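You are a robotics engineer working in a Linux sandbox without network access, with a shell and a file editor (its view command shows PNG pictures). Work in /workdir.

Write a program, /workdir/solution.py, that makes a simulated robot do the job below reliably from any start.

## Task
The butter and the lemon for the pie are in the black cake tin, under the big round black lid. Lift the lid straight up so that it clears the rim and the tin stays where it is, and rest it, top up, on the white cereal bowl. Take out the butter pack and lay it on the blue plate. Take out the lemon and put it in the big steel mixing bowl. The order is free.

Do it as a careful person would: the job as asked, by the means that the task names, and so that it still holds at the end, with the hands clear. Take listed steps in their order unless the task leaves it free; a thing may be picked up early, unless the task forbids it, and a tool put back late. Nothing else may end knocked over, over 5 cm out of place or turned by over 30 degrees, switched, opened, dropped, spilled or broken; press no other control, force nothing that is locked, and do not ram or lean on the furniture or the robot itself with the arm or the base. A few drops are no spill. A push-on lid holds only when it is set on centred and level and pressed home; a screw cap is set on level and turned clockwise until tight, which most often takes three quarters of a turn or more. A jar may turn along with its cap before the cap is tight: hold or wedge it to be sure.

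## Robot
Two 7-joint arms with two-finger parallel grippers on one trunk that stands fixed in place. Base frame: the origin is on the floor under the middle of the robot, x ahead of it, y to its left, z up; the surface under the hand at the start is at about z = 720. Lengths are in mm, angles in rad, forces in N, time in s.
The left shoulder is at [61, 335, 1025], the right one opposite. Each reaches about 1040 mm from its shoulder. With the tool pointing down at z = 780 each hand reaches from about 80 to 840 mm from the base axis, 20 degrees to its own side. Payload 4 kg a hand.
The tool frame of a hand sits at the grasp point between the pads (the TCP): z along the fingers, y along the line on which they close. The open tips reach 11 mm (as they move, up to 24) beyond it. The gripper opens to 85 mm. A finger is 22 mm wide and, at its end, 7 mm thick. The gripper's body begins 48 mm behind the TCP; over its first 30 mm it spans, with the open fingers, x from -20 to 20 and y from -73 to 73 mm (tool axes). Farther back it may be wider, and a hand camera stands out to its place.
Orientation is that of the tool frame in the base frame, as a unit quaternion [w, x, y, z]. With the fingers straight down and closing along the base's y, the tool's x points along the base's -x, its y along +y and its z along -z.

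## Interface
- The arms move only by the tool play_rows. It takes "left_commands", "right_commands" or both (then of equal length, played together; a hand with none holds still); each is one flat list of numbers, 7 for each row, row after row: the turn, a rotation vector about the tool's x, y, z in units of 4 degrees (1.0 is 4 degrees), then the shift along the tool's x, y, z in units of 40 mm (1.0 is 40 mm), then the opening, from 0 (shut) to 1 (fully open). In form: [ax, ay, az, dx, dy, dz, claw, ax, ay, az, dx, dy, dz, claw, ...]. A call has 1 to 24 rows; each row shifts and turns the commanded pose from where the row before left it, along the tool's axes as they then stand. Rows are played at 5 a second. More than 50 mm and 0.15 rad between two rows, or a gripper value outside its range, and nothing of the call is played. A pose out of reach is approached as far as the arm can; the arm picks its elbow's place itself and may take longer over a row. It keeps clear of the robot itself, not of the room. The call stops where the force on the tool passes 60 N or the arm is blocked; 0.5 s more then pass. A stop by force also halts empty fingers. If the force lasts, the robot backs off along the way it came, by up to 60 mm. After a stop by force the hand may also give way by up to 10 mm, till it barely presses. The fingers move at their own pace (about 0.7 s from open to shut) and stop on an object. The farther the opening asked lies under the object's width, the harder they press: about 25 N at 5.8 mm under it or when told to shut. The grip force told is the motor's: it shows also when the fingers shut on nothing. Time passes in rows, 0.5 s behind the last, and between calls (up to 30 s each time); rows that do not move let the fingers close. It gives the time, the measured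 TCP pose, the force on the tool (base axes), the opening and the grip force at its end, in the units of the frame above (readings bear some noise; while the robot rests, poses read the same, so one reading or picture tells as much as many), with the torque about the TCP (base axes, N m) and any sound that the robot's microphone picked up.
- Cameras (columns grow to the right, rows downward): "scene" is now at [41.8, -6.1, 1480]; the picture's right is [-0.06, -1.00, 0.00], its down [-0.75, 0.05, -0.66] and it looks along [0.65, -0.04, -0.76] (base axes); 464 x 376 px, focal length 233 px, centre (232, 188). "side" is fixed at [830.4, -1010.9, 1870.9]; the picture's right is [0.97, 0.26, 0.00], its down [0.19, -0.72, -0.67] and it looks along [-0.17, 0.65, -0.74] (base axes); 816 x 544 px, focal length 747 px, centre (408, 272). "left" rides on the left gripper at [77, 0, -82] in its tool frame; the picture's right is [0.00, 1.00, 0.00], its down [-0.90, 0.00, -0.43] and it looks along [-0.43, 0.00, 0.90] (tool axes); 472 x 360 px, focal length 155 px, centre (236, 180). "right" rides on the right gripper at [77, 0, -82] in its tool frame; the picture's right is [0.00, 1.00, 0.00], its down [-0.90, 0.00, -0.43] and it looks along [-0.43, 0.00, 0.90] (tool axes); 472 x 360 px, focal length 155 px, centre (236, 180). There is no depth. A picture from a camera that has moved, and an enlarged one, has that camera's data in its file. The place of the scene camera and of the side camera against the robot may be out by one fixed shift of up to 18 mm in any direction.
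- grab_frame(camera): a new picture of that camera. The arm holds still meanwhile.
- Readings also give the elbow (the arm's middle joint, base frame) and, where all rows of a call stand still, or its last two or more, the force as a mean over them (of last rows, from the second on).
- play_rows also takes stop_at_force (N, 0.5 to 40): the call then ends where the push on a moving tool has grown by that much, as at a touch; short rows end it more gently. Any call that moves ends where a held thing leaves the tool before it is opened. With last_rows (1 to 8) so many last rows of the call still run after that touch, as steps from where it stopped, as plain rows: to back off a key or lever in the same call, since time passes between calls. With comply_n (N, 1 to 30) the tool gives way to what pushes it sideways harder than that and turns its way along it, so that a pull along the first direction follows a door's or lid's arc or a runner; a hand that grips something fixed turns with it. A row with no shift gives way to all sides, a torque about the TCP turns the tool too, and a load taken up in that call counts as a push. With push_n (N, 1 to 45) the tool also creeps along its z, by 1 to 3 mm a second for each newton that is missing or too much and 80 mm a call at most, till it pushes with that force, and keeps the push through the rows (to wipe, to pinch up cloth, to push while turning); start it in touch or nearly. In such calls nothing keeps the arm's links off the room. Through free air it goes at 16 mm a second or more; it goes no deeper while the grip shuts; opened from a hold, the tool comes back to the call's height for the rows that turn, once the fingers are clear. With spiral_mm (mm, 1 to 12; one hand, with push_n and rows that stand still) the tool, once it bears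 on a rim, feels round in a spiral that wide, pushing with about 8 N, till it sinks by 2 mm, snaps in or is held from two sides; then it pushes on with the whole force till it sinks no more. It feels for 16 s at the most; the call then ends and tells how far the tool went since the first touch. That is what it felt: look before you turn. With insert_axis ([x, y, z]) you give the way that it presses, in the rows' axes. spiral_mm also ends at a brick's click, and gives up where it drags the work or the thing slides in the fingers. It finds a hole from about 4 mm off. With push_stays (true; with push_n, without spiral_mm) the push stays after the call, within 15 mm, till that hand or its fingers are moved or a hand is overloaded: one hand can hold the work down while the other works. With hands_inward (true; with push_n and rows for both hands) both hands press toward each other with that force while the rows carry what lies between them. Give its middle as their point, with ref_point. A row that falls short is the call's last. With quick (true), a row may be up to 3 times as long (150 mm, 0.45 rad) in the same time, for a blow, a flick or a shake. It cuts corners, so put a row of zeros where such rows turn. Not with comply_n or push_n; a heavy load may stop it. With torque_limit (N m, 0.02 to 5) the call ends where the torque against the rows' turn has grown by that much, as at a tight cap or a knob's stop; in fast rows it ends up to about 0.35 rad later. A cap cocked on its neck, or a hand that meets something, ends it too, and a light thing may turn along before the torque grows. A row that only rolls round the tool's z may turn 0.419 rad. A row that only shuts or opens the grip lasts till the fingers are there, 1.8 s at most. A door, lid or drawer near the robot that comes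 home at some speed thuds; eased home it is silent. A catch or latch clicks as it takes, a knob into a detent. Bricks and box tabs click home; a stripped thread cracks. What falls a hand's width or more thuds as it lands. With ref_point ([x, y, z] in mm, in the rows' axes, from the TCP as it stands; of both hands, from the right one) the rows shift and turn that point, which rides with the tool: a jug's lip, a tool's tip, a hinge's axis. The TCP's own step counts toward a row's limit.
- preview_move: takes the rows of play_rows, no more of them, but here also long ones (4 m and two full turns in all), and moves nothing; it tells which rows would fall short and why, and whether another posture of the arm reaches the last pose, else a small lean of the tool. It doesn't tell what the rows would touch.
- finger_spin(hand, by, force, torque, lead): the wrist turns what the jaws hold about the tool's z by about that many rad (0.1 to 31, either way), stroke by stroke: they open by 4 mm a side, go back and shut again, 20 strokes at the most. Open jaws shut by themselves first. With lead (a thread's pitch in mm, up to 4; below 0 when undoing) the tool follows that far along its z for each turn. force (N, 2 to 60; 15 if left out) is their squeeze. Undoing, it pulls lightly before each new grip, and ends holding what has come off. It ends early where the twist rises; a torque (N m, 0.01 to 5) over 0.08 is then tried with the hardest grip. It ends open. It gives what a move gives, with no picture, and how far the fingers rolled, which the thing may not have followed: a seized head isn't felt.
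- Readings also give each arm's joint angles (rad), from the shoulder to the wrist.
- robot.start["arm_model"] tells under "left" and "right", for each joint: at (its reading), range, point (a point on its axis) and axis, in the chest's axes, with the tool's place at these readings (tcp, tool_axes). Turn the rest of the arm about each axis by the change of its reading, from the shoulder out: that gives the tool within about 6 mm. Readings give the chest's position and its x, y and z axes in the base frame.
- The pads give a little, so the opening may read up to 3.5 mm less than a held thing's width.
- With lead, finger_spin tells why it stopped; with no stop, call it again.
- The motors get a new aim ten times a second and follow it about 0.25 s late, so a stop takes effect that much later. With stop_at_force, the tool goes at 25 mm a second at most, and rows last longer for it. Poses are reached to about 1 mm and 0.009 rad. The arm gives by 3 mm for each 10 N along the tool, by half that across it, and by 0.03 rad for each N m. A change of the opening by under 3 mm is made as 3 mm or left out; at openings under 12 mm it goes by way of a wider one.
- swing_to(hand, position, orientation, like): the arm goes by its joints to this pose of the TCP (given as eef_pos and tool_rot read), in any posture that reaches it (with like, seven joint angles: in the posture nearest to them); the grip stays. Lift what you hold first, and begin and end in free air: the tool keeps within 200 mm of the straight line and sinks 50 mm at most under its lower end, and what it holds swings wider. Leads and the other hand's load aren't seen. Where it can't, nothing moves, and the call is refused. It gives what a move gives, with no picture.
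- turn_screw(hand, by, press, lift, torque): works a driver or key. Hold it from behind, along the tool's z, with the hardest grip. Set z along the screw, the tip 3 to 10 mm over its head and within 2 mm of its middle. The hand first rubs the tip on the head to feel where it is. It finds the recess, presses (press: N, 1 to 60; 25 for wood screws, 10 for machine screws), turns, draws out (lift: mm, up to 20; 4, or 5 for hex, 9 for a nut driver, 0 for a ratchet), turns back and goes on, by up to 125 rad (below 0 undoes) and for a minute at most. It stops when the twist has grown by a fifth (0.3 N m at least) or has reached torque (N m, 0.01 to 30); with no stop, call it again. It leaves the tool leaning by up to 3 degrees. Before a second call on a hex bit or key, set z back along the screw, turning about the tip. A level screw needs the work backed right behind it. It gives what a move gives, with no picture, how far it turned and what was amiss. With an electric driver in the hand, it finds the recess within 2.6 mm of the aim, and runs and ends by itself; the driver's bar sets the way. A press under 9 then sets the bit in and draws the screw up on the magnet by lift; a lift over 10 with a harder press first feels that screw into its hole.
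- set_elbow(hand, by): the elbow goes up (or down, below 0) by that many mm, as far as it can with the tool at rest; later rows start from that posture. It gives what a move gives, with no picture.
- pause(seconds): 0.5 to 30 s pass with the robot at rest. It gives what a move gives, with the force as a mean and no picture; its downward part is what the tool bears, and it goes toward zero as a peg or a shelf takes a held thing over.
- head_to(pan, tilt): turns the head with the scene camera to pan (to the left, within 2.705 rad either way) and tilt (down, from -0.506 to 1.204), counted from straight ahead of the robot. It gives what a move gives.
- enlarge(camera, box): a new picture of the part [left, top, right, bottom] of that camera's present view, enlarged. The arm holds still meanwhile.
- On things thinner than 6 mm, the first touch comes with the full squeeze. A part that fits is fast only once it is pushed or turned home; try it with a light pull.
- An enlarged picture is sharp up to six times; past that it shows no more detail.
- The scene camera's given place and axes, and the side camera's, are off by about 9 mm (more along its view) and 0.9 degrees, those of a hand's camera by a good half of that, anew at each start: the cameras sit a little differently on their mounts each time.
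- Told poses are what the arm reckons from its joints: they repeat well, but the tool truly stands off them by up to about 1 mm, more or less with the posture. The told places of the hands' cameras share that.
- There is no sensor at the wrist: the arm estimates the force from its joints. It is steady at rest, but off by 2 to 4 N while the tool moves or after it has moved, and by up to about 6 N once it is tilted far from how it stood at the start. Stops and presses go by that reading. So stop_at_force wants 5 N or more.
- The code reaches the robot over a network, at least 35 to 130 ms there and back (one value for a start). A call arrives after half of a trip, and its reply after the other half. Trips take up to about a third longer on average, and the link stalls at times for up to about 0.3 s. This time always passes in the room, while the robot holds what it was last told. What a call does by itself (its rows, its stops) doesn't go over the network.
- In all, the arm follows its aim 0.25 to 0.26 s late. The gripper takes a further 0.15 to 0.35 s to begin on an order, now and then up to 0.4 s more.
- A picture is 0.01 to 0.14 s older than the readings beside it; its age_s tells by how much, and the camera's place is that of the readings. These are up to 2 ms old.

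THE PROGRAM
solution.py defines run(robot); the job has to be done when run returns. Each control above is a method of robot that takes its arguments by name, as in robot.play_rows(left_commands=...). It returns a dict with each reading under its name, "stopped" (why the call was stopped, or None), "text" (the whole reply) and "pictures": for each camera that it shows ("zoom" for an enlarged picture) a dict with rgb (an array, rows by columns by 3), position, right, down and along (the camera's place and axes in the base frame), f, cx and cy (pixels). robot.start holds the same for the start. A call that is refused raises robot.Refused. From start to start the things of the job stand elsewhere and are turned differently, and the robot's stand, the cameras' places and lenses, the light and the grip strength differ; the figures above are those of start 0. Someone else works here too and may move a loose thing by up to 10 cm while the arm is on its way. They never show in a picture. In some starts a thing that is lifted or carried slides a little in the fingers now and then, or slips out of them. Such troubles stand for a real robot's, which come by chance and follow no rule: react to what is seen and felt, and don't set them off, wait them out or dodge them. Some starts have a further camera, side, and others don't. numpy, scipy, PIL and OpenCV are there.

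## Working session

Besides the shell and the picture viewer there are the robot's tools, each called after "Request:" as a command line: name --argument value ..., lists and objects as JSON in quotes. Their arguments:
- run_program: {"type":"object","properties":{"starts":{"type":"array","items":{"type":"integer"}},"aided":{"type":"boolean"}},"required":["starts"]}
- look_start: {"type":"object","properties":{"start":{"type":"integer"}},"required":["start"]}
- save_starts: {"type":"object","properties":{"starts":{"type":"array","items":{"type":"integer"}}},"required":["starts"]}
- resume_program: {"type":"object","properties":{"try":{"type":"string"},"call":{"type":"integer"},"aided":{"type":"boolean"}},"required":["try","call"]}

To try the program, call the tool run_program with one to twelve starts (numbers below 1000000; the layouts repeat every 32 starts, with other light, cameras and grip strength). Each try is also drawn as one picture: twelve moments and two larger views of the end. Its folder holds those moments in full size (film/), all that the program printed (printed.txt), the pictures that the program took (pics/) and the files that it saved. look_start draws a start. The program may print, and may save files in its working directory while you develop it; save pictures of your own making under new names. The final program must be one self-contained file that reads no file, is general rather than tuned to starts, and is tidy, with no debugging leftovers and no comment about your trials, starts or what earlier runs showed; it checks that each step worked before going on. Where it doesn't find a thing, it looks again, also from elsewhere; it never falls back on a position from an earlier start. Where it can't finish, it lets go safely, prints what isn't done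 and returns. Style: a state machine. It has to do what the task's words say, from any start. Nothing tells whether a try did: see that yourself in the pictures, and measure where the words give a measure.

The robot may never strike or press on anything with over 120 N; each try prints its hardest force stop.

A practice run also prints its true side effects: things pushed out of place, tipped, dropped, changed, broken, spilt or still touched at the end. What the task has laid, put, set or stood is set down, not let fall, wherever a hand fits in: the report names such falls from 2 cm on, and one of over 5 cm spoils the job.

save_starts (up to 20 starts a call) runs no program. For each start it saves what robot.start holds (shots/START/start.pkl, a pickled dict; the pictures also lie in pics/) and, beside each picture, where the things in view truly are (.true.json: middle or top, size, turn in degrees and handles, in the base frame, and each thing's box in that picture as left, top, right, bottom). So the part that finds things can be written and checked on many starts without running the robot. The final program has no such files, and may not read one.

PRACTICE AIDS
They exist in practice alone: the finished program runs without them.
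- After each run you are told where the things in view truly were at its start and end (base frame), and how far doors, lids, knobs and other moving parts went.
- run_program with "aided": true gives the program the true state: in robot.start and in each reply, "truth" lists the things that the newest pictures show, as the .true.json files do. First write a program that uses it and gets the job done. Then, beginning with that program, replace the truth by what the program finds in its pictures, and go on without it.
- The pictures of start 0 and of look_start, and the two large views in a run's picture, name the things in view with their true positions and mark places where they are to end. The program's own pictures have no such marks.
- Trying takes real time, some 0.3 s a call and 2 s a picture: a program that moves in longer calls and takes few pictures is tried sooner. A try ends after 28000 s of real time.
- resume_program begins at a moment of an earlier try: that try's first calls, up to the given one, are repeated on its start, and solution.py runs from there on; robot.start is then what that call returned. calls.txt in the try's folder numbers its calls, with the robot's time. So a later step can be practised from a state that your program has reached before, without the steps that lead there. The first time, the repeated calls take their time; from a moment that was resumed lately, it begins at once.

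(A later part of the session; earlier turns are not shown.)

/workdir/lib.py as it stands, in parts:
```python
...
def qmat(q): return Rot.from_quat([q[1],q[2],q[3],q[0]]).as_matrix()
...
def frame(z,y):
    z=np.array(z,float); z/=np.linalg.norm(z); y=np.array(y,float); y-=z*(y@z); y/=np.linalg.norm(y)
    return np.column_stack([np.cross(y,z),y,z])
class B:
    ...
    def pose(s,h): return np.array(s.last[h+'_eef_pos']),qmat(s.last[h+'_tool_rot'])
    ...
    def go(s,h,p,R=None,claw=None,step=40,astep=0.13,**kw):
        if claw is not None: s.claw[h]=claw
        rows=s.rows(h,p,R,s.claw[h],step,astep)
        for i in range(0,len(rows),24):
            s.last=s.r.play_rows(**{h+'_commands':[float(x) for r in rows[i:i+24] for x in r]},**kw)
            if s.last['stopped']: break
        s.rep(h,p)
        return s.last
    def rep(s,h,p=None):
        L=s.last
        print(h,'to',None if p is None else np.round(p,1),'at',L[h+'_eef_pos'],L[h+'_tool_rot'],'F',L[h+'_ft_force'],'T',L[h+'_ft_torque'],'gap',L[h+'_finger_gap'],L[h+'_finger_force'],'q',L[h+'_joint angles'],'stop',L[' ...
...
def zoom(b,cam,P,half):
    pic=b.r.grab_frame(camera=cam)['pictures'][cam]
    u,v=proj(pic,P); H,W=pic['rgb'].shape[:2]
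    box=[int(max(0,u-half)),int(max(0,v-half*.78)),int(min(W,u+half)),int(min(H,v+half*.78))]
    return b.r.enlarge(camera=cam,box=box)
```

Request:
run_program --starts '[0]' --aided true

```text
start 0: the program ran to its end; ended at 6 s after 8 calls; force stops 0; side effects: none; picture: runs/003_start0/film.png
truly, at the start (base frame, mm): pail lid middle [500.0, 50.0, 811.0], turned -90.0 degrees; cereal bowl middle [432.0, -266.0, 754.0], turned 70.0 degrees; side plate middle [740.0, 142.0, 730.0], turned 175.0 degrees; steel mixing bowl middle [884.0, -215.0, 782.0], turned -134.0 degrees; cake tin middle [500.0, 50.0, 757.0], turned -90.0 degrees
truly, at the end (base frame, mm): pail lid middle [500.0, 50.0, 811.0], turned -90.0 degrees; cereal bowl middle [432.0, -266.0, 754.0], turned 70.0 degrees; side plate middle [740.0, 142.0, 730.0], turned 175.0 degrees; steel mixing bowl middle [884.0, -215.0, 782.0], turned -134.0 degrees; cake tin middle [500.0, 50.0, 757.0], turned -90.0 degrees
0, -266.0, 754.0], 'size': [150.0, 148.0, 68.0], 'yaw': 70.0, 'tilt': 0, 'foot_top_z': [720.0, 788.0]}, {'name': 'side plate', 'centre': [740.0, 142.0, 730.0], 'size': [200.0, 197.0, 20.0], 'yaw': 175.0, 'tilt': 0, 'foot_top_z': [720.0, 740.0]}, {'name': 'steel mixing bowl', 'centre': [884.0, -215.0, 782.0], 'size': [260.0, 256.0, 125.0], 'yaw': -134.0, 'tilt': 0, 'foot_top_z': [720.0, 845.0]}, {'name': 'cake tin', 'centre': [500.0, 50.0, 757.0], 'size': [210.0, 207.0, 75.0], 'yaw': -90.0, 'tilt': 0, 'foot_top_z': [720.0, 795.0]}]
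4.65 times; it has an f, cx and cy of its own
{'position': array([  830.4, -1010.9,  1870.9]), 'right': array([0.966 , 0.2584, 0.    ]), 'down': array([ 0.1913, -0.7153, -0.6721]), 'along': array([-0.1737,  0.6493, -0.7405]), 'f': 3474.7, 'cx': 510.3, 'cy': 525.4, 'age_s': 0.03}
right to [ 480 -200 1000] at [479.8, -199.4, 1000.3] [-0.002, -0.001, 1.0, 0.0] F [0.6, 1.4, -0.6] T [-0.08, 0.1, 0.03] gap 85.2 0.1 q [-0.321, 0.532, -0.979, 1.55, 0.449, 1.306, 2.428] stop None
right to [ 500 -150  900] at [501.1, -151.1, 899.9] [-0.306, 0.638, 0.637, 0.307] F [-0.5, 0.2, -1.1] T [-0.01, 0.06, 0.2] gap 85.2 0.1 q [-0.703, 0.916, -0.915, 1.829, -0.342, 0.696, 1.864] stop None
time_s: 5.2
left_eef_pos: [445.8, 113.9, 1100.8]
left_tool_rot: [0.0, 0.0, 1.0, -0.001]
left_ft_force: [0.1, 0.5, 0.2]
left_ft_torque: [-0.22, -0.18, -0.09]
left_finger_gap: 85.2
left_finger_force: 0.1
left_joint angles: [0.18, 0.351, -0.496, 1.297, 0.164, 1.532, 2.485]
left_elbow: [201.0, 311.0, 1420.9]
right_eef_pos: [501.1, -151.1, 899.9]
right_tool_rot: [-0.306, 0.638, 0.637, 0.307]
right_ft_force: [-0.5, 0.2, -1.1]
right_ft_torque: [-0.01, 0.06, 0.2]
right_finger_gap: 85.2
right_finger_force: 0.1
right_joint angles: [-0.703, 0.916, -0.915, 1.829, -0.342, 0.696, 1.864]
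right_elbow: [307.0, -550.0, 1285.0]
right joints allow a turn about the tool's z of: [5.585, -2.443]
chest position: [-0.0, -0.1, 1024.7]
chest axes: [[1.0, 0.0, 0.0], [0.0, 1.0, 0.0], [0.0, 0.0, 1.0]]
head pan, tilt: [-0.063, 0.857] dict_keys(['stopped', 'text', 'time_s', 'left_eef_pos', 'left_tool_rot', 'left_ft_force', 'left_ft_torque', 'left_finger_gap', 'left_finger_force', 'left_joint angles', 'left_elbow', 'right_eef_pos', 'right_tool_rot', 'right_ft_force', 'right_ft_torque', 'right_finger_gap', 'right_finger_force', 'right_joint angles', 'right_elbow', "right joints allow a turn about the tool's z of", 'chest position', 'chest axes', 'head pan, tilt', 'truth', 'pictures']) dict_keys([])
```

```bash
cd /workdir; ls -R runs/003_start0; cat runs/003_start0/calls.txt; head -c 1500 runs/003_start0/printed.txt
```

```text
runs/003_start0:
calls.txt
film
film.png
pics
printed.txt
solution.py

runs/003_start0/film:
00_0s.png
01_0s.png
02_0s.png
03_0s.png
04_0s.png
05_0s.png
06_5s.png
07_5s.png
08_5s.png
09_5s.png
10_6s.png
11_6s.png

runs/003_start0/pics:
000_left.json
000_left.png
000_right.json
000_right.png
000_scene.json
000_scene.png
000_side.json
000_side.png
001_side.json
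001_side.png
002_zoom.json
002_zoom.png
003_scene.json
003_scene.png
004_zoom.json
004_zoom.png
007_right.json
007_right.png
008_zoom.json
008_zoom.png
1 0.1 s grab_frame
2 0.3 s enlarge
3 0.4 s grab_frame
4 0.5 s enlarge
5 1.8 s play_rows
6 5.2 s play_rows
7 5.3 s grab_frame
8 5.5 s enlarge
[{'name': 'pail lid', 'centre': [500.0, 50.0, 811.0], 'size': [242.0, 242.0, 32.0], 'yaw': -90.0, 'tilt': 0, 'foot_top_z': [795.0, 827.0]}, {'name': 'cereal bowl', 'centre': [432.0, -266.0, 754.0], 'size': [150.0, 148.0, 68.0], 'yaw': 70.0, 'tilt': 0, 'foot_top_z': [720.0, 788.0]}, {'name': 'side plate', 'centre': [740.0, 142.0, 730.0], 'size': [200.0, 197.0, 20.0], 'yaw': 175.0, 'tilt': 0, 'foot_top_z': [720.0, 740.0]}, {'name': 'steel mixing bowl', 'centre': [884.0, -215.0, 782.0], 'size': [260.0, 256.0, 125.0], 'yaw': -134.0, 'tilt': 0, 'foot_top_z': [720.0, 845.0]}, {'name': 'cake tin', 'centre': [500.0, 50.0, 757.0], 'size': [210.0, 207.0, 75.0], 'yaw': -90.0, 'tilt': 0, 'foot_top_z': [720.0, 795.0]}]
4.65 times; it has an f, cx and cy of its own
{'position': array([  830.4, -1010.9,  1870.9]), 'right': array([0.966 , 0.2584, 0.    ]), 'down': array([ 0.1913, -0.7153, -0.6721]), 'along': array([-0.1737,  0.6493, -0.7405]), 'f': 3474.7, 'cx': 510.3, 'cy': 525.4, 'age_s': 0.03}
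right to [ 480 -200 1000] at [479.8, -199.4, 1000.3] [-0.002, -0.001, 1.0, 0.0] F [0.6, 1.4, -0.6] T [-0.08, 0.1, 0.03] gap 85.2 0.1 q [-0.321, 0.532, -0.979, 1.55, 0.449, 1.306, 2.428] stop None
right to [ 500 -150  900] at [501.1, -151.1, 899.9] [-0.306, 0.638, 0.637, 0.307] F [-0.5, 0.2, -1.1] T [-0.01, 0.06, 0.2] gap 85.2 0.1 q [-0.703, 0.916, -0.915, 1.829, -0.342, 0.696, 1.864] stop None
time_s: 5.2
left_eef_pos: [445.8, 113.9, 1100.8]
left_tool_rot: [0.0, 0.0, 1.0, -0.001]
left_ft_force: [0.1
```

View /workdir/runs/003_start0/film.png

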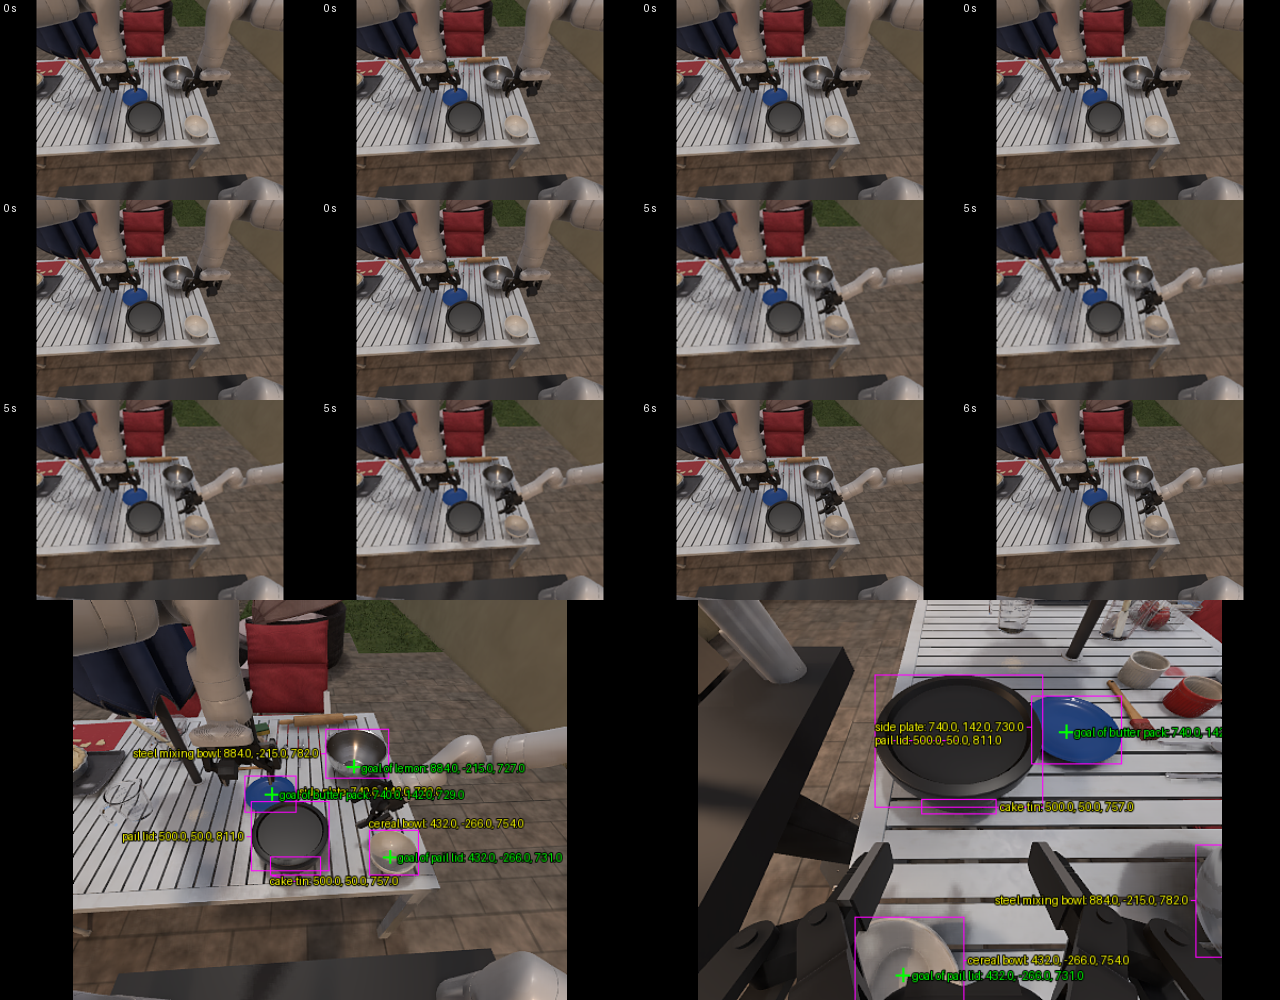

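View /workdir/runs/003_start0/pics/002_zoom.png

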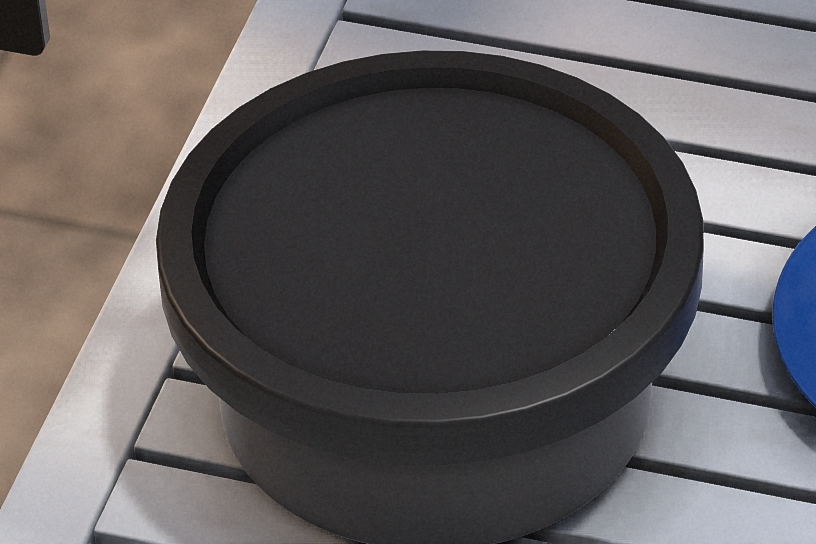

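View /workdir/runs/003_start0/pics/008_zoom.png

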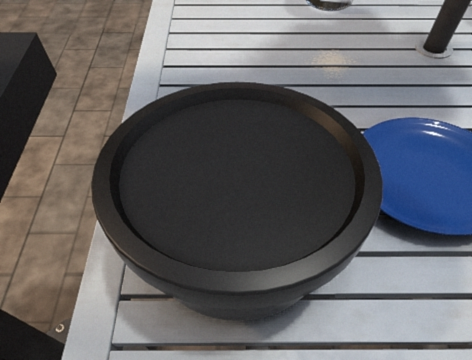

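View /workdir/runs/003_start0/pics/004_zoom.png

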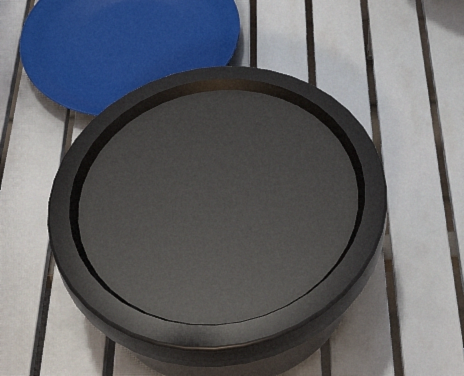

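```bash
cd /workdir; cat > ex.py <<'E'
def run(robot):
    b=B(robot)
    L=np.array([500,50,811.])
    D=frame([0,0,-1],[0,1,0])
    b.go('left',[500,50,880],D,claw=0)
    for dy in (0,60,85,92,98,104,110,116):
        b.go('left',[500,50+dy,865],D)
        b.go('left',[500,50+dy,800],D,step=4,stop_at_force=5)
        print('   probe',dy,b.last['left_eef_pos'])
        p,_=b.pose('left'); b.go('left',[p[0],p[1],865],D)
    b.go('left',[500,300,865],D)
    b.go('left',[500,300,770],D)
    b.go('left',[500,300,720],D,step=4,stop_at_force=5)
    b.go('left',[500,300,900],D,claw=1)
    b.go('left',[500,380,790],frame([0,-1,-.6],[1,0,0]))
    robot.grab_frame(camera='left')
    b.go('left',[500,330,900],frame([0,-1,-.6],[1,0,0]))
    b.go('left',[500,330,900],frame([0,-1,-.0],[-1,0,0]))
    b.go('left',[500,290,830],frame([0,-1,-.0],[-1,0,0]))
    robot.grab_frame(camera='left')
E
cat lib.py ex.py > solution.py
```

```text
(no output)
```

Request:
run_program --starts '[0]' --aided true

```text
start 0: the program ran to its end; ended at 47 s after 35 calls; force stops 0; side effects: none; picture: runs/004_start0/film.png
truly, at the start (base frame, mm): pail lid middle [500.0, 50.0, 811.0], turned -90.0 degrees; cereal bowl middle [432.0, -266.0, 754.0], turned 70.0 degrees; side plate middle [740.0, 142.0, 730.0], turned 175.0 degrees; steel mixing bowl middle [884.0, -215.0, 782.0], turned -134.0 degrees; cake tin middle [500.0, 50.0, 757.0], turned -90.0 degrees
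truly, at the end (base frame, mm): pail lid middle [500.0, 50.0, 811.0], turned -90.0 degrees; cereal bowl middle [432.0, -266.0, 754.0], turned 70.0 degrees; side plate middle [740.0, 142.0, 730.0], turned 175.0 degrees; steel mixing bowl middle [884.0, -215.0, 782.0], turned -134.0 degrees; cake tin middle [500.0, 50.0, 757.0], turned -90.0 degrees; glass measuring jug middle [665.0, 643.0, 779.0], turned -33.0 degrees; pastry brush middle [910.0, 220.0, 726.0], turned -87.0 degrees
354, 0.922, 2.468] stop None
left to [500 166 865] at [500.0, 165.7, 865.0] [0.002, 0.0, 1.0, 0.0] F [-0.3, 1.2, -0.1] T [-0.12, -0.07, 0.17] gap 0.0 18.3 q [0.04, 0.635, -0.49, 1.684, 0.365, 0.911, 2.466] stop None
left to [500 166 800] at [500.4, 166.0, 849.2] [0.001, -0.001, 1.0, 0.001] F [0.2, 0.7, 1.6] T [-0.04, -0.08, -0.01] gap 0.0 18.6 q [0.045, 0.661, -0.48, 1.7, 0.382, 0.873, 2.452] stop stopped in row 6 (left hand): the force on the tool changed by as much as was asked; the commanded pose now lies on the row's line, as far along as the tool got
   probe 116 [500.4, 166.0, 849.2]
left to [500.4 166.  865. ] at [500.3, 165.8, 864.9] [-0.001, 0.0, 1.0, 0.001] F [0.2, 0.5, -0.3] T [-0.08, -0.2, -0.03] gap 0.0 19.0 q [0.037, 0.641, -0.496, 1.677, 0.367, 0.92, 2.466] stop None
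left to [500 300 865] at [500.2, 300.1, 864.7] [-0.001, 0.001, 1.0, -0.002] F [-0.8, 0.3, -0.5] T [-0.2, -0.24, 0.15] gap 0.0 18.6 q [-0.293, 0.595, -0.527, 1.778, 0.372, 0.871, 2.738] stop None
left to [500 300 770] at [500.6, 299.5, 769.2] [-0.002, 0.0, 1.0, -0.001] F [-0.4, 0.9, -1.2] T [-0.24, -0.21, 0.06] gap 0.0 18.4 q [-0.202, 0.757, -0.401, 1.855, 0.471, 0.628, 2.653] stop None
left to [500 300 720] at [500.2, 300.3, 743.8] [0.003, 0.001, 1.0, -0.001] F [0.7, 1.1, 0.4] T [-0.12, -0.08, -0.09] gap 0.0 18.4 q [-0.18, 0.803, -0.365, 1.874, 0.511, 0.552, 2.62] stop stopped in row 9 (left hand): the force on the tool changed by as much as was asked; the commanded pose now lies on the row's line, as far along as the tool got
left to [500 300 900] at [500.0, 299.0, 900.0] [0.0, 0.0, 1.0, 0.004] F [0.7, 0.9, -0.7] T [-0.1, 0.06, -0.16] gap 85.2 0.1 q [-0.304, 0.541, -0.559, 1.735, 0.347, 0.967, 2.749] stop None
left to [500 380 790] at [500.3, 343.8, 839.2] [0.214, 0.373, 0.878, -0.211] F [-0.6, 0.5, 0.3] T [0.2, -0.16, -0.04] gap 85.2 0.1 q [-0.935, 1.983, -2.318, 1.943, 1.539, 1.81, 3.063] stop None
left to [500 330 900] at [500.4, 343.0, 840.0] [0.214, 0.375, 0.876, -0.215] F [-0.1, 1.6, 0.4] T [-0.14, 0.04, 0.01] gap 85.2 0.1 q [-0.773, 2.093, -2.581, 1.939, 1.628, 2.049, 3.061] stop None
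left to [500 330 900] at [499.1, 329.6, 900.8] [-0.501, -0.499, 0.501, -0.499] F [-0.2, -0.7, -0.6] T [-0.1, 0.07, 0.27] gap 85.2 0.0 q [-1.194, 1.96, -1.709, 1.436, 0.421, 1.372, 1.494] stop None
left to [500 290 830] at [500.9, 289.8, 829.8] [-0.501, -0.499, 0.501, -0.5] F [0.3, -1.3, -0.5] T [0.06, -0.01, 0.18] gap 85.2 0.1 q [-1.166, 1.974, -1.482, 1.431, 0.346, 1.267, 1.716] stop None
```

```bash
cd /workdir; d=$(ls -d runs/* | tail -1); echo $d; cut -c1-230 $d/printed.txt; ls $d/pics
```

```text
runs/004_start0
left to [500  50 880] at [500.0, 49.9, 880.1] [-0.003, -0.001, 1.0, 0.001] F [-1.1, 2.8, -0.2] T [-0.43, -0.41, 0.19] gap 0.0 18.8 q [0.311, 0.707, -0.438, 1.463, 0.321, 1.049, 2.321] stop None
left to [500  50 865] at [500.2, 50.4, 864.9] [0.002, 0.0, 1.0, 0.001] F [-0.4, 1.1, 0.1] T [-0.13, -0.15, -0.04] gap 0.0 18.6 q [0.314, 0.721, -0.429, 1.492, 0.337, 0.998, 2.309] stop None
left to [500  50 800] at [500.2, 49.9, 850.7] [0.002, -0.001, 1.0, 0.0] F [-0.3, 1.2, -0.1] T [-0.15, -0.12, -0.01] gap 0.0 18.4 q [0.318, 0.742, -0.424, 1.506, 0.349, 0.965, 2.299] stop stopped in row 6 (left hand): the force on 
   probe 0 [500.2, 49.9, 850.7]
left to [500.2  49.9 865. ] at [499.9, 50.7, 865.3] [0.003, -0.001, 1.0, 0.0] F [-0.1, 0.2, -1.1] T [-0.15, 0.05, -0.08] gap 0.0 18.9 q [0.311, 0.721, -0.435, 1.494, 0.34, 0.998, 2.306] stop None
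left to [500 110 865] at [500.0, 109.0, 864.8] [-0.002, 0.004, 1.0, -0.001] F [-0.1, 1.0, -0.2] T [-0.04, -0.17, -0.02] gap 0.0 18.6 q [0.178, 0.675, -0.457, 1.597, 0.34, 0.953, 2.402] stop None
left to [500 110 800] at [500.6, 110.0, 850.9] [-0.003, 0.004, 1.0, 0.001] F [-0.4, 1.5, 0.9] T [-0.26, -0.09, -0.08] gap 0.0 18.2 q [0.183, 0.696, -0.449, 1.609, 0.354, 0.923, 2.391] stop stopped in row 6 (left hand): the force o
   probe 60 [500.6, 110.0, 850.9]
left to [500.6 110.  865. ] at [500.2, 109.8, 864.8] [0.002, -0.001, 1.0, 0.0] F [0.4, 1.1, -0.2] T [-0.06, -0.02, -0.11] gap 0.0 19.3 q [0.18, 0.67, -0.454, 1.606, 0.347, 0.944, 2.386] stop None
left to [500 135 865] at [499.6, 134.5, 864.6] [0.002, 0.0, 1.0, 0.0] F [-0.9, 1.4, -0.3] T [-0.08, -0.28, 0.04] gap 0.0 18.7 q [0.124, 0.651, -0.463, 1.646, 0.347, 0.923, 2.426] stop None
left to [500 135 800] at [499.8, 134.7, 850.7] [-0.002, -0.001, 1.0, 0.001] F [-1.2, 0.8, 1.4] T [0.03, -0.12, 0.0] gap 0.0 18.5 q [0.127, 0.677, -0.456, 1.653, 0.358, 0.901, 2.417] stop stopped in row 6 (left hand): the force on 
   probe 85 [499.8, 134.7, 850.7]
left to [499.8 134.7 865. ] at [500.4, 134.9, 864.7] [0.002, -0.001, 1.0, -0.004] F [-0.3, 1.3, 0.1] T [-0.15, -0.07, 0.1] gap 0.0 18.9 q [0.113, 0.653, -0.469, 1.646, 0.346, 0.92, 2.431] stop None
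left to [500 142 865] at [499.7, 141.6, 865.9] [-0.003, 0.0, 1.0, 0.0] F [-0.4, 0.7, -0.1] T [-0.07, -0.19, 0.0] gap 0.0 18.6 q [0.103, 0.651, -0.471, 1.644, 0.346, 0.935, 2.442] stop None
left to [500 142 800] at [499.8, 141.9, 851.0] [-0.003, 0.0, 1.0, 0.001] F [-2.0, 0.6, -0.1] T [-0.01, -0.29, -0.04] gap 0.0 18.3 q [0.108, 0.674, -0.463, 1.66, 0.361, 0.899, 2.429] stop stopped in row 6 (left hand): the force on 
   probe 92 [499.8, 141.9, 851.0]
left to [499.8 141.9 865. ] at [499.9, 142.4, 865.1] [0.002, -0.001, 1.0, 0.0] F [-1.2, 0.2, -0.5] T [-0.15, -0.36, -0.12] gap 0.0 18.8 q [0.103, 0.648, -0.471, 1.655, 0.354, 0.923, 2.433] stop None
left to [500 148 865] at [499.5, 147.4, 864.9] [0.002, 0.0, 1.0, 0.0] F [-1.0, 0.4, -0.8] T [0.02, -0.15, 0.02] gap 0.0 19.1 q [0.089, 0.644, -0.473, 1.663, 0.354, 0.918, 2.442] stop None
left to [500 148 800] at [499.7, 147.7, 850.8] [0.001, 0.0, 1.0, 0.0] F [-0.9, 1.1, 0.7] T [-0.05, -0.27, -0.03] gap 0.0 17.0 q [0.094, 0.667, -0.466, 1.677, 0.368, 0.885, 2.431] stop stopped in row 6 (left hand): the force on the
   probe 98 [499.7, 147.7, 850.8]
left to [499.7 147.7 865. ] at [499.9, 148.1, 865.1] [0.002, -0.001, 1.0, 0.0] F [0.2, 1.6, -0.7] T [-0.1, -0.19, -0.05] gap 0.0 18.6 q [0.086, 0.644, -0.478, 1.663, 0.358, 0.918, 2.44] stop None
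left to [500 154 865] at [499.7, 153.8, 864.7] [-0.003, 0.004, 1.0, 0.0] F [0.1, 0.9, -0.6] T [-0.07, 0.01, -0.12] gap 0.0 18.3 q [0.07, 0.648, -0.483, 1.662, 0.356, 0.927, 2.463] stop None
left to [500 154 800] at [499.2, 153.9, 850.9] [-0.003, 0.003, 1.0, 0.001] F [-0.4, 2.1, 0.7] T [-0.18, -0.14, 0.0] gap 0.0 18.6 q [0.075, 0.668, -0.475, 1.677, 0.37, 0.894, 2.449] stop stopped in row 6 (left hand): the force on t
   probe 104 [499.2, 153.9, 850.9]
left to [499.2 153.9 865. ] at [499.9, 153.9, 865.2] [0.002, -0.001, 1.0, 0.001] F [-0.1, 0.6, -0.4] T [-0.05, -0.17, -0.11] gap 0.0 18.4 q [0.07, 0.642, -0.483, 1.67, 0.361, 0.916, 2.449] stop None
left to [500 160 865] at [499.5, 160.1, 864.6] [0.002, 0.0, 1.0, 0.0] F [-0.5, 0.8, 0.0] T [-0.06, -0.11, -0.07] gap 0.0 18.7 q [0.056, 0.639, -0.485, 1.679, 0.361, 0.911, 2.459] stop None
left to [500 160 800] at [499.4, 159.6, 850.5] [0.001, -0.001, 1.0, 0.001] F [-0.8, 1.2, 0.6] T [-0.08, -0.24, 0.14] gap 0.0 18.9 q [0.063, 0.661, -0.475, 1.693, 0.377, 0.878, 2.443] stop stopped in row 6 (left hand): the force on
   probe 110 [499.4, 159.6, 850.5]
left to [499.4 159.6 865. ] at [499.5, 159.7, 865.0] [-0.003, 0.0, 1.0, -0.003] F [0.1, 1.7, -0.5] T [-0.18, 0.04, 0.06] gap 0.0 18.8 q [0.044, 0.644, -0.496, 1.67, 0.354, 0.922, 2.468] stop None
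left to [500 166 865] at [500.0, 165.7, 865.0] [0.002, 0.0, 1.0, 0.0] F [-0.3, 1.2, -0.1] T [-0.12, -0.07, 0.17] gap 0.0 18.3 q [0.04, 0.635, -0.49, 1.684, 0.365, 0.911, 2.466] stop None
left to [500 166 800] at [500.4, 166.0, 849.2] [0.001, -0.001, 1.0, 0.001] F [0.2, 0.7, 1.6] T [-0.04, -0.08, -0.01] gap 0.0 18.6 q [0.045, 0.661, -0.48, 1.7, 0.382, 0.873, 2.452] stop stopped in row 6 (left hand): the force on th
   probe 116 [500.4, 166.0, 849.2]
left to [500.4 166.  865. ] at [500.3, 165.8, 864.9] [-0.001, 0.0, 1.0, 0.001] F [0.2, 0.5, -0.3] T [-0.08, -0.2, -0.03] gap 0.0 19.0 q [0.037, 0.641, -0.496, 1.677, 0.367, 0.92, 2.466] stop None
left to [500 300 865] at [500.2, 300.1, 864.7] [-0.001, 0.001, 1.0, -0.002] F [-0.8, 0.3, -0.5] T [-0.2, -0.24, 0.15] gap 0.0 18.6 q [-0.293, 0.595, -0.527, 1.778, 0.372, 0.871, 2.738] stop None
left to [500 300 770] at [500.6, 299.5, 769.2] [-0.002, 0.0, 1.0, -0.001] F [-0.4, 0.9, -1.2] T [-0.24, -0.21, 0.06] gap 0.0 18.4 q [-0.202, 0.757, -0.401, 1.855, 0.471, 0.628, 2.653] stop None
left to [500 300 720] at [500.2, 300.3, 743.8] [0.003, 0.001, 1.0, -0.001] F [0.7, 1.1, 0.4] T [-0.12, -0.08, -0.09] gap 0.0 18.4 q [-0.18, 0.803, -0.365, 1.874, 0.511, 0.552, 2.62] stop stopped in row 9 (left hand): the force on 
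left to [500 300 900] at [500.0, 299.0, 900.0] [0.0, 0.0, 1.0, 0.004] F [0.7, 0.9, -0.7] T [-0.1, 0.06, -0.16] gap 85.2 0.1 q [-0.304, 0.541, -0.559, 1.735, 0.347, 0.967, 2.749] stop None
left to [500 380 790] at [500.3, 343.8, 839.2] [0.214, 0.373, 0.878, -0.211] F [-0.6, 0.5, 0.3] T [0.2, -0.16, -0.04] gap 85.2 0.1 q [-0.935, 1.983, -2.318, 1.943, 1.539, 1.81, 3.063] stop None
left to [500 330 900] at [500.4, 343.0, 840.0] [0.214, 0.375, 0.876, -0.215] F [-0.1, 1.6, 0.4] T [-0.14, 0.04, 0.01] gap 85.2 0.1 q [-0.773, 2.093, -2.581, 1.939, 1.628, 2.049, 3.061] stop None
left to [500 330 900] at [499.1, 329.6, 900.8] [-0.501, -0.499, 0.501, -0.499] F [-0.2, -0.7, -0.6] T [-0.1, 0.07, 0.27] gap 85.2 0.0 q [-1.194, 1.96, -1.709, 1.436, 0.421, 1.372, 1.494] stop None
left to [500 290 830] at [500.9, 289.8, 829.8] [-0.501, -0.499, 0.501, -0.5] F [0.3, -1.3, -0.5] T [0.06, -0.01, 0.18] gap 85.2 0.1 q [-1.166, 1.974, -1.482, 1.431, 0.346, 1.267, 1.716] stop None
000_left.json
000_left.png
000_right.json
000_right.png
000_scene.json
000_scene.png
000_side.json
000_side.png
038_left.json
038_left.png
043_left.json
043_left.png
```

View /workdir/runs/004_start0/film.png

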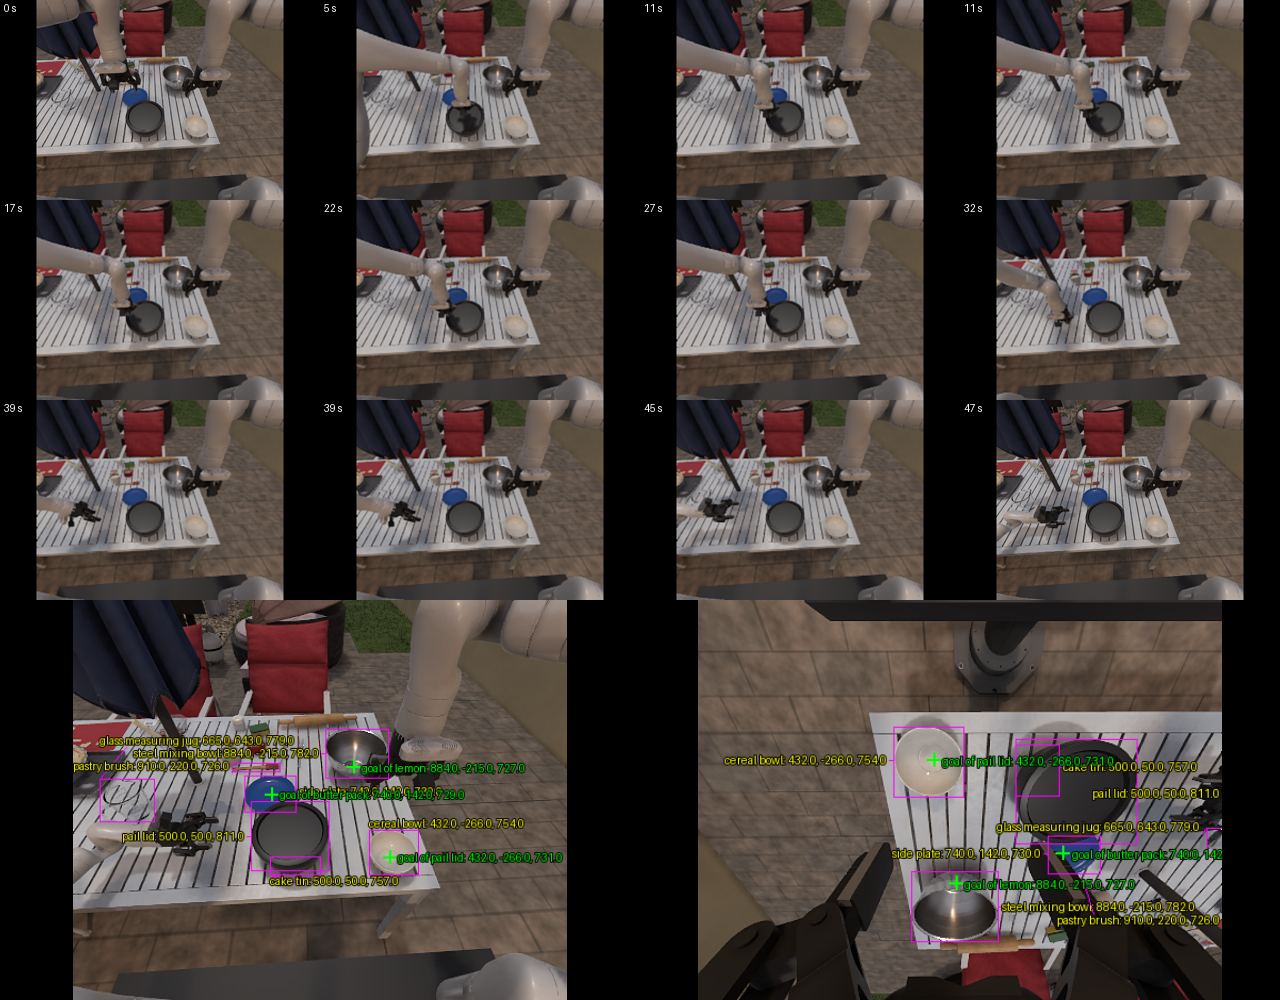

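View /workdir/runs/004_start0/pics/043_left.png

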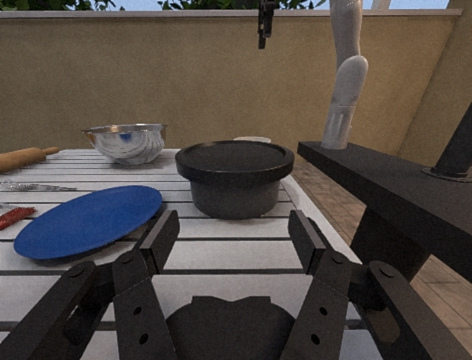

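```bash
cd /workdir; python3 - <<'E'
import pickle,numpy as np
from lib import *
for i in range(0,32,2):
    s=pickle.load(open(f'shots/{i}/start.pkl','rb'))
    o=[]
    for h in('left','right'):
        p=s['pictures'][h];R=qmat(s[h+'_tool_rot'])
        o.append((np.round(R.T@(p['position']-s[h+'_eef_pos'])).tolist(),np.round(R.T@p['along'],2).tolist(),p['f'],p['rgb'].shape[:2],np.round(s[h+'_eef_pos']).tolist(),s[h+'_tool_rot'],s[h+'_joint angles'][6]))
    print(i,o,s['pictures']['scene']['f'],s['pictures']['scene']['position'])
E
cat >> lib.py <<'E'
def cradle(c,phi,t,spread):
    """c: centre of lid's underside"""
    out={}
    for h,sg in(('left',1),('right',-1)):
        u=sg*np.array([-np.sin(phi),np.cos(phi),0])
        z=-u*np.sin(t)+np.array([0,0,-np.cos(t)])
        x=-u*np.cos(t)+np.array([0,0,np.sin(t)])
        R=np.column_stack([x,np.cross(z,x),z])
        out[h]=(np.array(c)+u*(113.3+spread)-11*x+4*z,R)
    return out
def go2(b,T,step=40,astep=.13,claw=1,**kw):
    n=max(len(b.rows(h,*T[h],claw,step,astep)) for h in T)
    rows={h:b.rows(h,*T[h],claw,n=n) for h in T}
    for i in range(0,n,24):
        b.last=b.r.play_rows(**{h+'_commands':[float(x) for r in rows[h][i:i+24] for x in r] for h in T},**kw)
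        if b.last['stopped']: break
    for h in T: b.rep(h,T[h][0])
    print('   ',[(t['name'][:6],t['centre'],t['tilt']) for t in b.last.get('truth',[]) if t['name'][:4] in('pail','cake')])
def tr(robot,n,src=None):
    return np.array([t for t in (src or robot.start)['truth'] if t['name']==n][0]['centre'])
E
cat > ex.py <<'E'
def run(robot):
    b=B(robot)
    L=tr(robot,'pail lid'); C=tr(robot,'cereal bowl')
    t=np.radians(40)
    c=np.array([L[0],L[1],795.]); up=np.array([0,0,1.])
    go2(b,cradle(c+150*up,0,t,25))
    robot.grab_frame(camera='left');robot.grab_frame(camera='right')
    go2(b,cradle(c,0,t,25),step=25)
    robot.grab_frame(camera='left');robot.grab_frame(camera='right');robot.grab_frame(camera='scene')
    for s in (4,2,0,-2):
        go2(b,cradle(c,0,t,s),step=6)
    robot.grab_frame(camera='left');robot.grab_frame(camera='right');zoom(b,'side',L,120)
    go2(b,cradle(c+50*up,0,t,-2),step=8)
    print(robot.pause(seconds=1)['text'])
    robot.grab_frame(camera='left');robot.grab_frame(camera='right');robot.grab_frame(camera='scene');zoom(b,'side',L,120)
    d=np.array([C[0],C[1],788.])
    go2(b,cradle(d+57*up,0,t,-2),step=15)
    robot.grab_frame(camera='left');robot.grab_frame(camera='right');robot.grab_frame(camera='scene')
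    go2(b,cradle(d+8*up,0,t,-2),step=10)
    go2(b,cradle(d-6*up,0,t,-2),step=3,stop_at_force=5)
    go2(b,cradle(d-2*up,0,t,20),step=5)
    go2(b,cradle(d+150*up,0,t,30),step=30)
    robot.grab_frame(camera='left');robot.grab_frame(camera='right');robot.grab_frame(camera='scene')
    D=frame([0,0,-1],[0,1,0])
    b.go('right',[400,-350,1050],D)
    b.go('left',[L[0]+40,L[1],900],D)
    r=robot.grab_frame(camera='left'); print(r['truth']);zoom(b,'left',c,90);zoom(b,'side',c,80)
E
cat lib.py ex.py > solution.py
```

```text
0 [([76.0, -1.0, -81.0], [-0.43, 0.0, 0.9], 155.0, (360, 472), [446.0, 114.0, 1101.0], [0.0, 0.0, 1.0, -0.001], 2.485), ([76.0, 0.0, -82.0], [-0.43, 0.0, 0.9], 155.0, (360, 472), [414.0, -200.0, 1085.0], [0.0, 0.0, 1.0, 0.0], 2.496)] 232.6 [  41.8   -6.1 1480. ]
2 [([78.0, -1.0, -81.0], [-0.43, 0.0, 0.9], 155.0, (360, 472), [469.0, 273.0, 1079.0], [0.001, 0.001, 1.0, 0.0], 2.904), ([76.0, -1.0, -82.0], [-0.43, 0.0, 0.9], 155.0, (360, 472), [434.0, -149.0, 1128.0], [0.0, 0.0, 1.0, 0.0], 2.517)] 178.4 [  32.1   15.9 1469.9]
4 [([78.0, -0.0, -81.0], [-0.43, 0.0, 0.9], 155.0, (360, 472), [407.0, 214.0, 1092.0], [0.0, 0.0, 1.0, 0.0], 2.765), ([77.0, -1.0, -82.0], [-0.43, 0.0, 0.9], 155.0, (360, 472), [433.0, -155.0, 1146.0], [0.0, 0.0, 1.0, 0.0], 2.557)] 176.5 [4.8000e+01 1.0000e-01 1.4884e+03]
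6 [([78.0, 0.0, -81.0], [-0.43, 0.0, 0.9], 155.0, (360, 472), [420.0, 186.0, 1082.0], [0.0, 0.0, 1.0, 0.0], 2.639), ([77.0, -1.0, -82.0], [-0.43, 0.0, 0.9], 155.0, (360, 472), [430.0, -163.0, 1138.0], [0.0, 0.0, 1.0, 0.0], 2.569)] 207.0 [  46.4   13.3 1487.3]
8 [([76.0, 0.0, -81.0], [-0.43, 0.0, 0.9], 155.0, (360, 472), [427.0, 170.0, 1078.0], [0.0, 0.0, 1.0, 0.0], 2.515), ([77.0, 1.0, -81.0], [-0.43, -0.0, 0.9], 155.0, (360, 472), [490.0, -236.0, 1058.0], [0.0, 0.001, 1.0, 0.001], 2.506)] 177.2 [  36.5  -11.  1474. ]
10 [([76.0, -1.0, -81.0], [-0.43, -0.0, 0.9], 155.0, (360, 472), [390.0, 244.0, 1123.0], [0.001, 0.0, 1.0, 0.0], 2.192), ([76.0, 1.0, -81.0], [-0.43, 0.0, 0.9], 155.0, (360, 472), [444.0, -119.0, 1080.0], [0.0, 0.0, 1.0, 0.0], 2.47)] 191.0 [  35.6   11.9 1473.1]
12 [([77.0, 1.0, -81.0], [-0.43, -0.0, 0.9], 155.0, (360, 472), [412.0, 203.0, 1091.0], [-0.001, 0.002, 1.0, 0.0], 2.665), ([78.0, 0.0, -81.0], [-0.43, -0.0, 0.9], 155.0, (360, 472), [426.0, -173.0, 1115.0], [0.0, 0.0, 1.0, 0.0], 2.588)] 202.6 [  39.2  -18.1 1478.6]
14 [([76.0, -0.0, -81.0], [-0.43, -0.0, 0.9], 155.0, (360, 472), [437.0, 143.0, 1096.0], [-0.001, 0.0, 1.0, 0.0], 2.503), ([76.0, 1.0, -82.0], [-0.43, -0.0, 0.9], 155.0, (360, 472), [414.0, -200.0, 1115.0], [0.0, 0.0, 1.0, 0.0], 2.464)] 229.4 [ 4.7000e+01 -1.4000e+00  1.4869e+03]
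16 [([75.0, -0.0, -81.0], [-0.43, -0.0, 0.9], 155.0, (360, 472), [406.0, 216.0, 1115.0], [0.0, 0.001, 1.0, 0.0], 2.791), ([77.0, 1.0, -82.0], [-0.43, -0.0, 0.9], 155.0, (360, 472), [411.0, -206.0, 1146.0], [0.0, 0.0, 1.0, 0.001], 2.627)] 175.8 [  49.5  -19.7 1494. ]
18 [([78.0, 0.0, -81.0], [-0.43, -0.0, 0.9], 155.0, (360, 472), [382.0, 256.0, 1162.0], [0.0, 0.001, 1.0, 0.0], 2.904), ([77.0, -1.0, -82.0], [-0.43, -0.0, 0.9], 155.0, (360, 472), [431.0, -163.0, 1066.0], [0.001, 0.0, 1.0, 0.0], 2.494)] 197.1 [  31.8   19.2 1470.3]
20 [([77.0, -1.0, -81.0], [-0.43, 0.0, 0.9], 155.0, (360, 472), [421.0, 186.0, 1085.0], [0.0, 0.0, 1.0, 0.0], 2.639), ([76.0, -0.0, -81.0], [-0.43, 0.0, 0.9], 155.0, (360, 472), [421.0, -185.0, 1152.0], [0.0, 0.001, 1.0, 0.0], 2.649)] 210.8 [  45.5   -7.2 1485. ]
22 [([78.0, 0.0, -81.0], [-0.43, 0.0, 0.9], 155.0, (360, 472), [423.0, 180.0, 1075.0], [0.0, 0.001, 1.0, -0.001], 2.616), ([78.0, -1.0, -82.0], [-0.43, -0.0, 0.9], 155.0, (360, 472), [422.0, -184.0, 1096.0], [0.0, 0.001, 1.0, 0.001], 2.567)] 218.1 [  51.3  -14.1 1495.7]
24 [([80.0, -0.0, -80.0], [-0.43, 0.0, 0.9], 155.0, (360, 472), [354.0, 128.0, 1164.0], [0.0, 0.0, 1.0, 0.0], 2.536), ([76.0, -1.0, -81.0], [-0.43, -0.0, 0.9], 155.0, (360, 472), [413.0, -202.0, 1080.0], [0.001, -0.001, 1.0, 0.0], 2.522)] 215.1 [  33.3  -12.4 1470.6]
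26 [([77.0, -1.0, -81.0], [-0.43, 0.0, 0.9], 155.0, (360, 472), [394.0, 237.0, 1145.0], [0.001, 0.0, 1.0, 0.0], 2.8), ([76.0, -0.0, -82.0], [-0.43, 0.0, 0.9], 155.0, (360, 472), [427.0, -172.0, 1079.0], [0.0, 0.0, 1.0, 0.0], 2.505)] 206.3 [  34.9  -11.5 1472.2]
28 [([78.0, -0.0, -81.0], [-0.43, -0.0, 0.9], 155.0, (360, 472), [493.0, 229.0, 1058.0], [0.0, 0.001, 1.0, 0.0], 2.548), ([77.0, -1.0, -82.0], [-0.43, -0.0, 0.9], 155.0, (360, 472), [432.0, -158.0, 1082.0], [0.0, 0.0, 1.0, 0.0], 2.512)] 190.0 [  45.3  -17.9 1486.7]
30 [([78.0, -0.0, -81.0], [-0.43, -0.0, 0.9], 155.0, (360, 472), [410.0, 208.0, 1084.0], [0.002, 0.001, 1.0, -0.001], 2.304), ([77.0, -1.0, -82.0], [-0.43, -0.0, 0.9], 155.0, (360, 472), [428.0, -169.0, 1140.0], [0.001, 0.0, 1.0, 0.0], 2.59)] 176.2 [  48.8   15.5 1491.5]
```

Request:
run_program --starts '[0]' --aided true

```text
start 0: the program ran to its end; ended at 35 s after 40 calls; force stops 0; side effects: none; picture: runs/005_start0/film.png
truly, at the start (base frame, mm): pail lid middle [500.0, 50.0, 811.0], turned -90.0 degrees; cereal bowl middle [432.0, -266.0, 754.0], turned 70.0 degrees; side plate middle [740.0, 142.0, 730.0], turned 175.0 degrees; steel mixing bowl middle [884.0, -215.0, 782.0], turned -134.0 degrees; cake tin middle [500.0, 50.0, 757.0], turned -90.0 degrees
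truly, at the end (base frame, mm): pail lid middle [432.0, -267.0, 804.0], turned -90.0 degrees; butter pack middle [500.0, 90.0, 744.0], turned 0.0 degrees; side plate middle [740.0, 142.0, 730.0], turned 175.0 degrees; lemon middle [497.0, -4.0, 752.0]; steel mixing bowl middle [884.0, -215.0, 782.0], turned -134.0 degrees; cake tin middle [500.0, 50.0, 757.0], turned -90.0 degrees; pastry brush middle [910.0, 220.0, 726.0], turned -87.0 degrees
45] F [0.7, 0.4, 0.3] T [0.15, -0.08, 0.08] gap 85.2 0.0 q [0.185, 1.004, -0.656, 1.831, -0.948, 0.089, 2.026] stop None
right to [ 432.  -405.2  775.9] at [432.1, -405.1, 776.3] [-0.243, 0.666, 0.661, 0.244] F [0.2, 0.5, -2.1] T [-0.03, 0.28, 0.05] gap 85.2 0.1 q [-1.072, 1.025, -0.691, 1.792, -0.017, 0.852, 2.122] stop None
    [('pail l', [432.0, -267.0, 804.0], 0), ('cake t', [500.0, 50.0, 757.0], 0)]
left to [ 432.  -116.8  927.9] at [430.7, -117.7, 929.1] [-0.241, -0.663, 0.666, -0.243] F [1.7, 0.5, -0.8] T [-0.05, 0.14, -0.13] gap 85.2 0.0 q [0.382, 0.574, -0.304, 1.778, -0.84, 0.541, 1.648] stop None
right to [ 432.  -415.2  927.9] at [432.1, -414.8, 928.0] [-0.242, 0.664, 0.665, 0.243] F [0.0, 0.7, -0.9] T [0.03, 0.02, 0.04] gap 85.2 0.0 q [-1.152, 0.75, -0.813, 1.693, -0.122, 1.192, 2.044] stop None
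    [('pail l', [432.0, -267.0, 804.0], 0), ('cake t', [500.0, 50.0, 757.0], 0)]
right to [ 400 -350 1050] at [400.4, -349.3, 1049.6] [0.0, 0.0, 1.0, -0.003] F [1.6, 0.7, -2.6] T [-0.03, 0.32, -0.02] gap 85.2 0.1 q [-1.086, 0.312, -1.325, 1.726, 0.316, 1.347, 2.841] stop None
left to [540.  50. 900.] at [539.9, 49.9, 900.8] [0.001, 0.004, 1.0, 0.003] F [-0.2, 1.0, -0.9] T [-0.11, -0.21, -0.01] gap 85.2 0.0 q [0.422, 0.716, -0.195, 1.307, 0.147, 1.133, 2.515] stop None
[{'name': 'pail lid', 'centre': [432.0, -267.0, 804.0], 'size': [242.0, 242.0, 32.0], 'yaw': -90.0, 'tilt': 0, 'foot_top_z': [788.0, 820.0]}, {'name': 'cereal bowl', 'centre': [432.0, -266.0, 754.0], 'size': [150.0, 148.0, 68.0], 'yaw': 70.0, 'tilt': 0, 'foot_top_z': [720.0, 788.0]}, {'name': 'butter pack', 'centre': [500.0, 90.0, 744.0], 'size': [100.0, 62.0, 40.0], 'yaw': 0.0, 'tilt': 0, 'foot_top_z': [724.0, 764.0]}, {'name': 'side plate', 'centre': [740.0, 142.0, 730.0], 'size': [200.0, 197.0, 20.0], 'yaw': 175.0, 'tilt': 0, 'foot_top_z': [720.0, 740.0]}, {'name': 'lemon', 'centre': [497.0, -4.0, 752.0], 'corners': [[526.0, -11.0, 754.0], [497.0, 42.0, 753.0], [469.0, -2.0, 750.0], [497.0, -43.0, 752.0]], 'top_z': 781.0}, {'name': 'steel mixing bowl', 'centre': [884.0, -215.0, 782.0], 'size': [260.0, 256.0, 125.0], 'yaw': -134.0, 'tilt': 0, 'foot_top_z': [720.0, 845.0]}, {'name': 'cake tin', 'centre': [500.0, 50.0, 757.0], 'size': [210.0, 207.0, 75.0], 'yaw': -90.0, 'tilt': 0, 'foot_top_z': [720.0, 795.0]}, {'name': 'pastry brush', 'centre': [910.0, 220.0, 726.0], 'size': [206.0, 36.0, 11.0], 'yaw': -87.0, 'tilt': 0, 'foot_top_z': [720.0, 731.0], 'handles': [[908.0, 258.0, 725.0]]}]
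```

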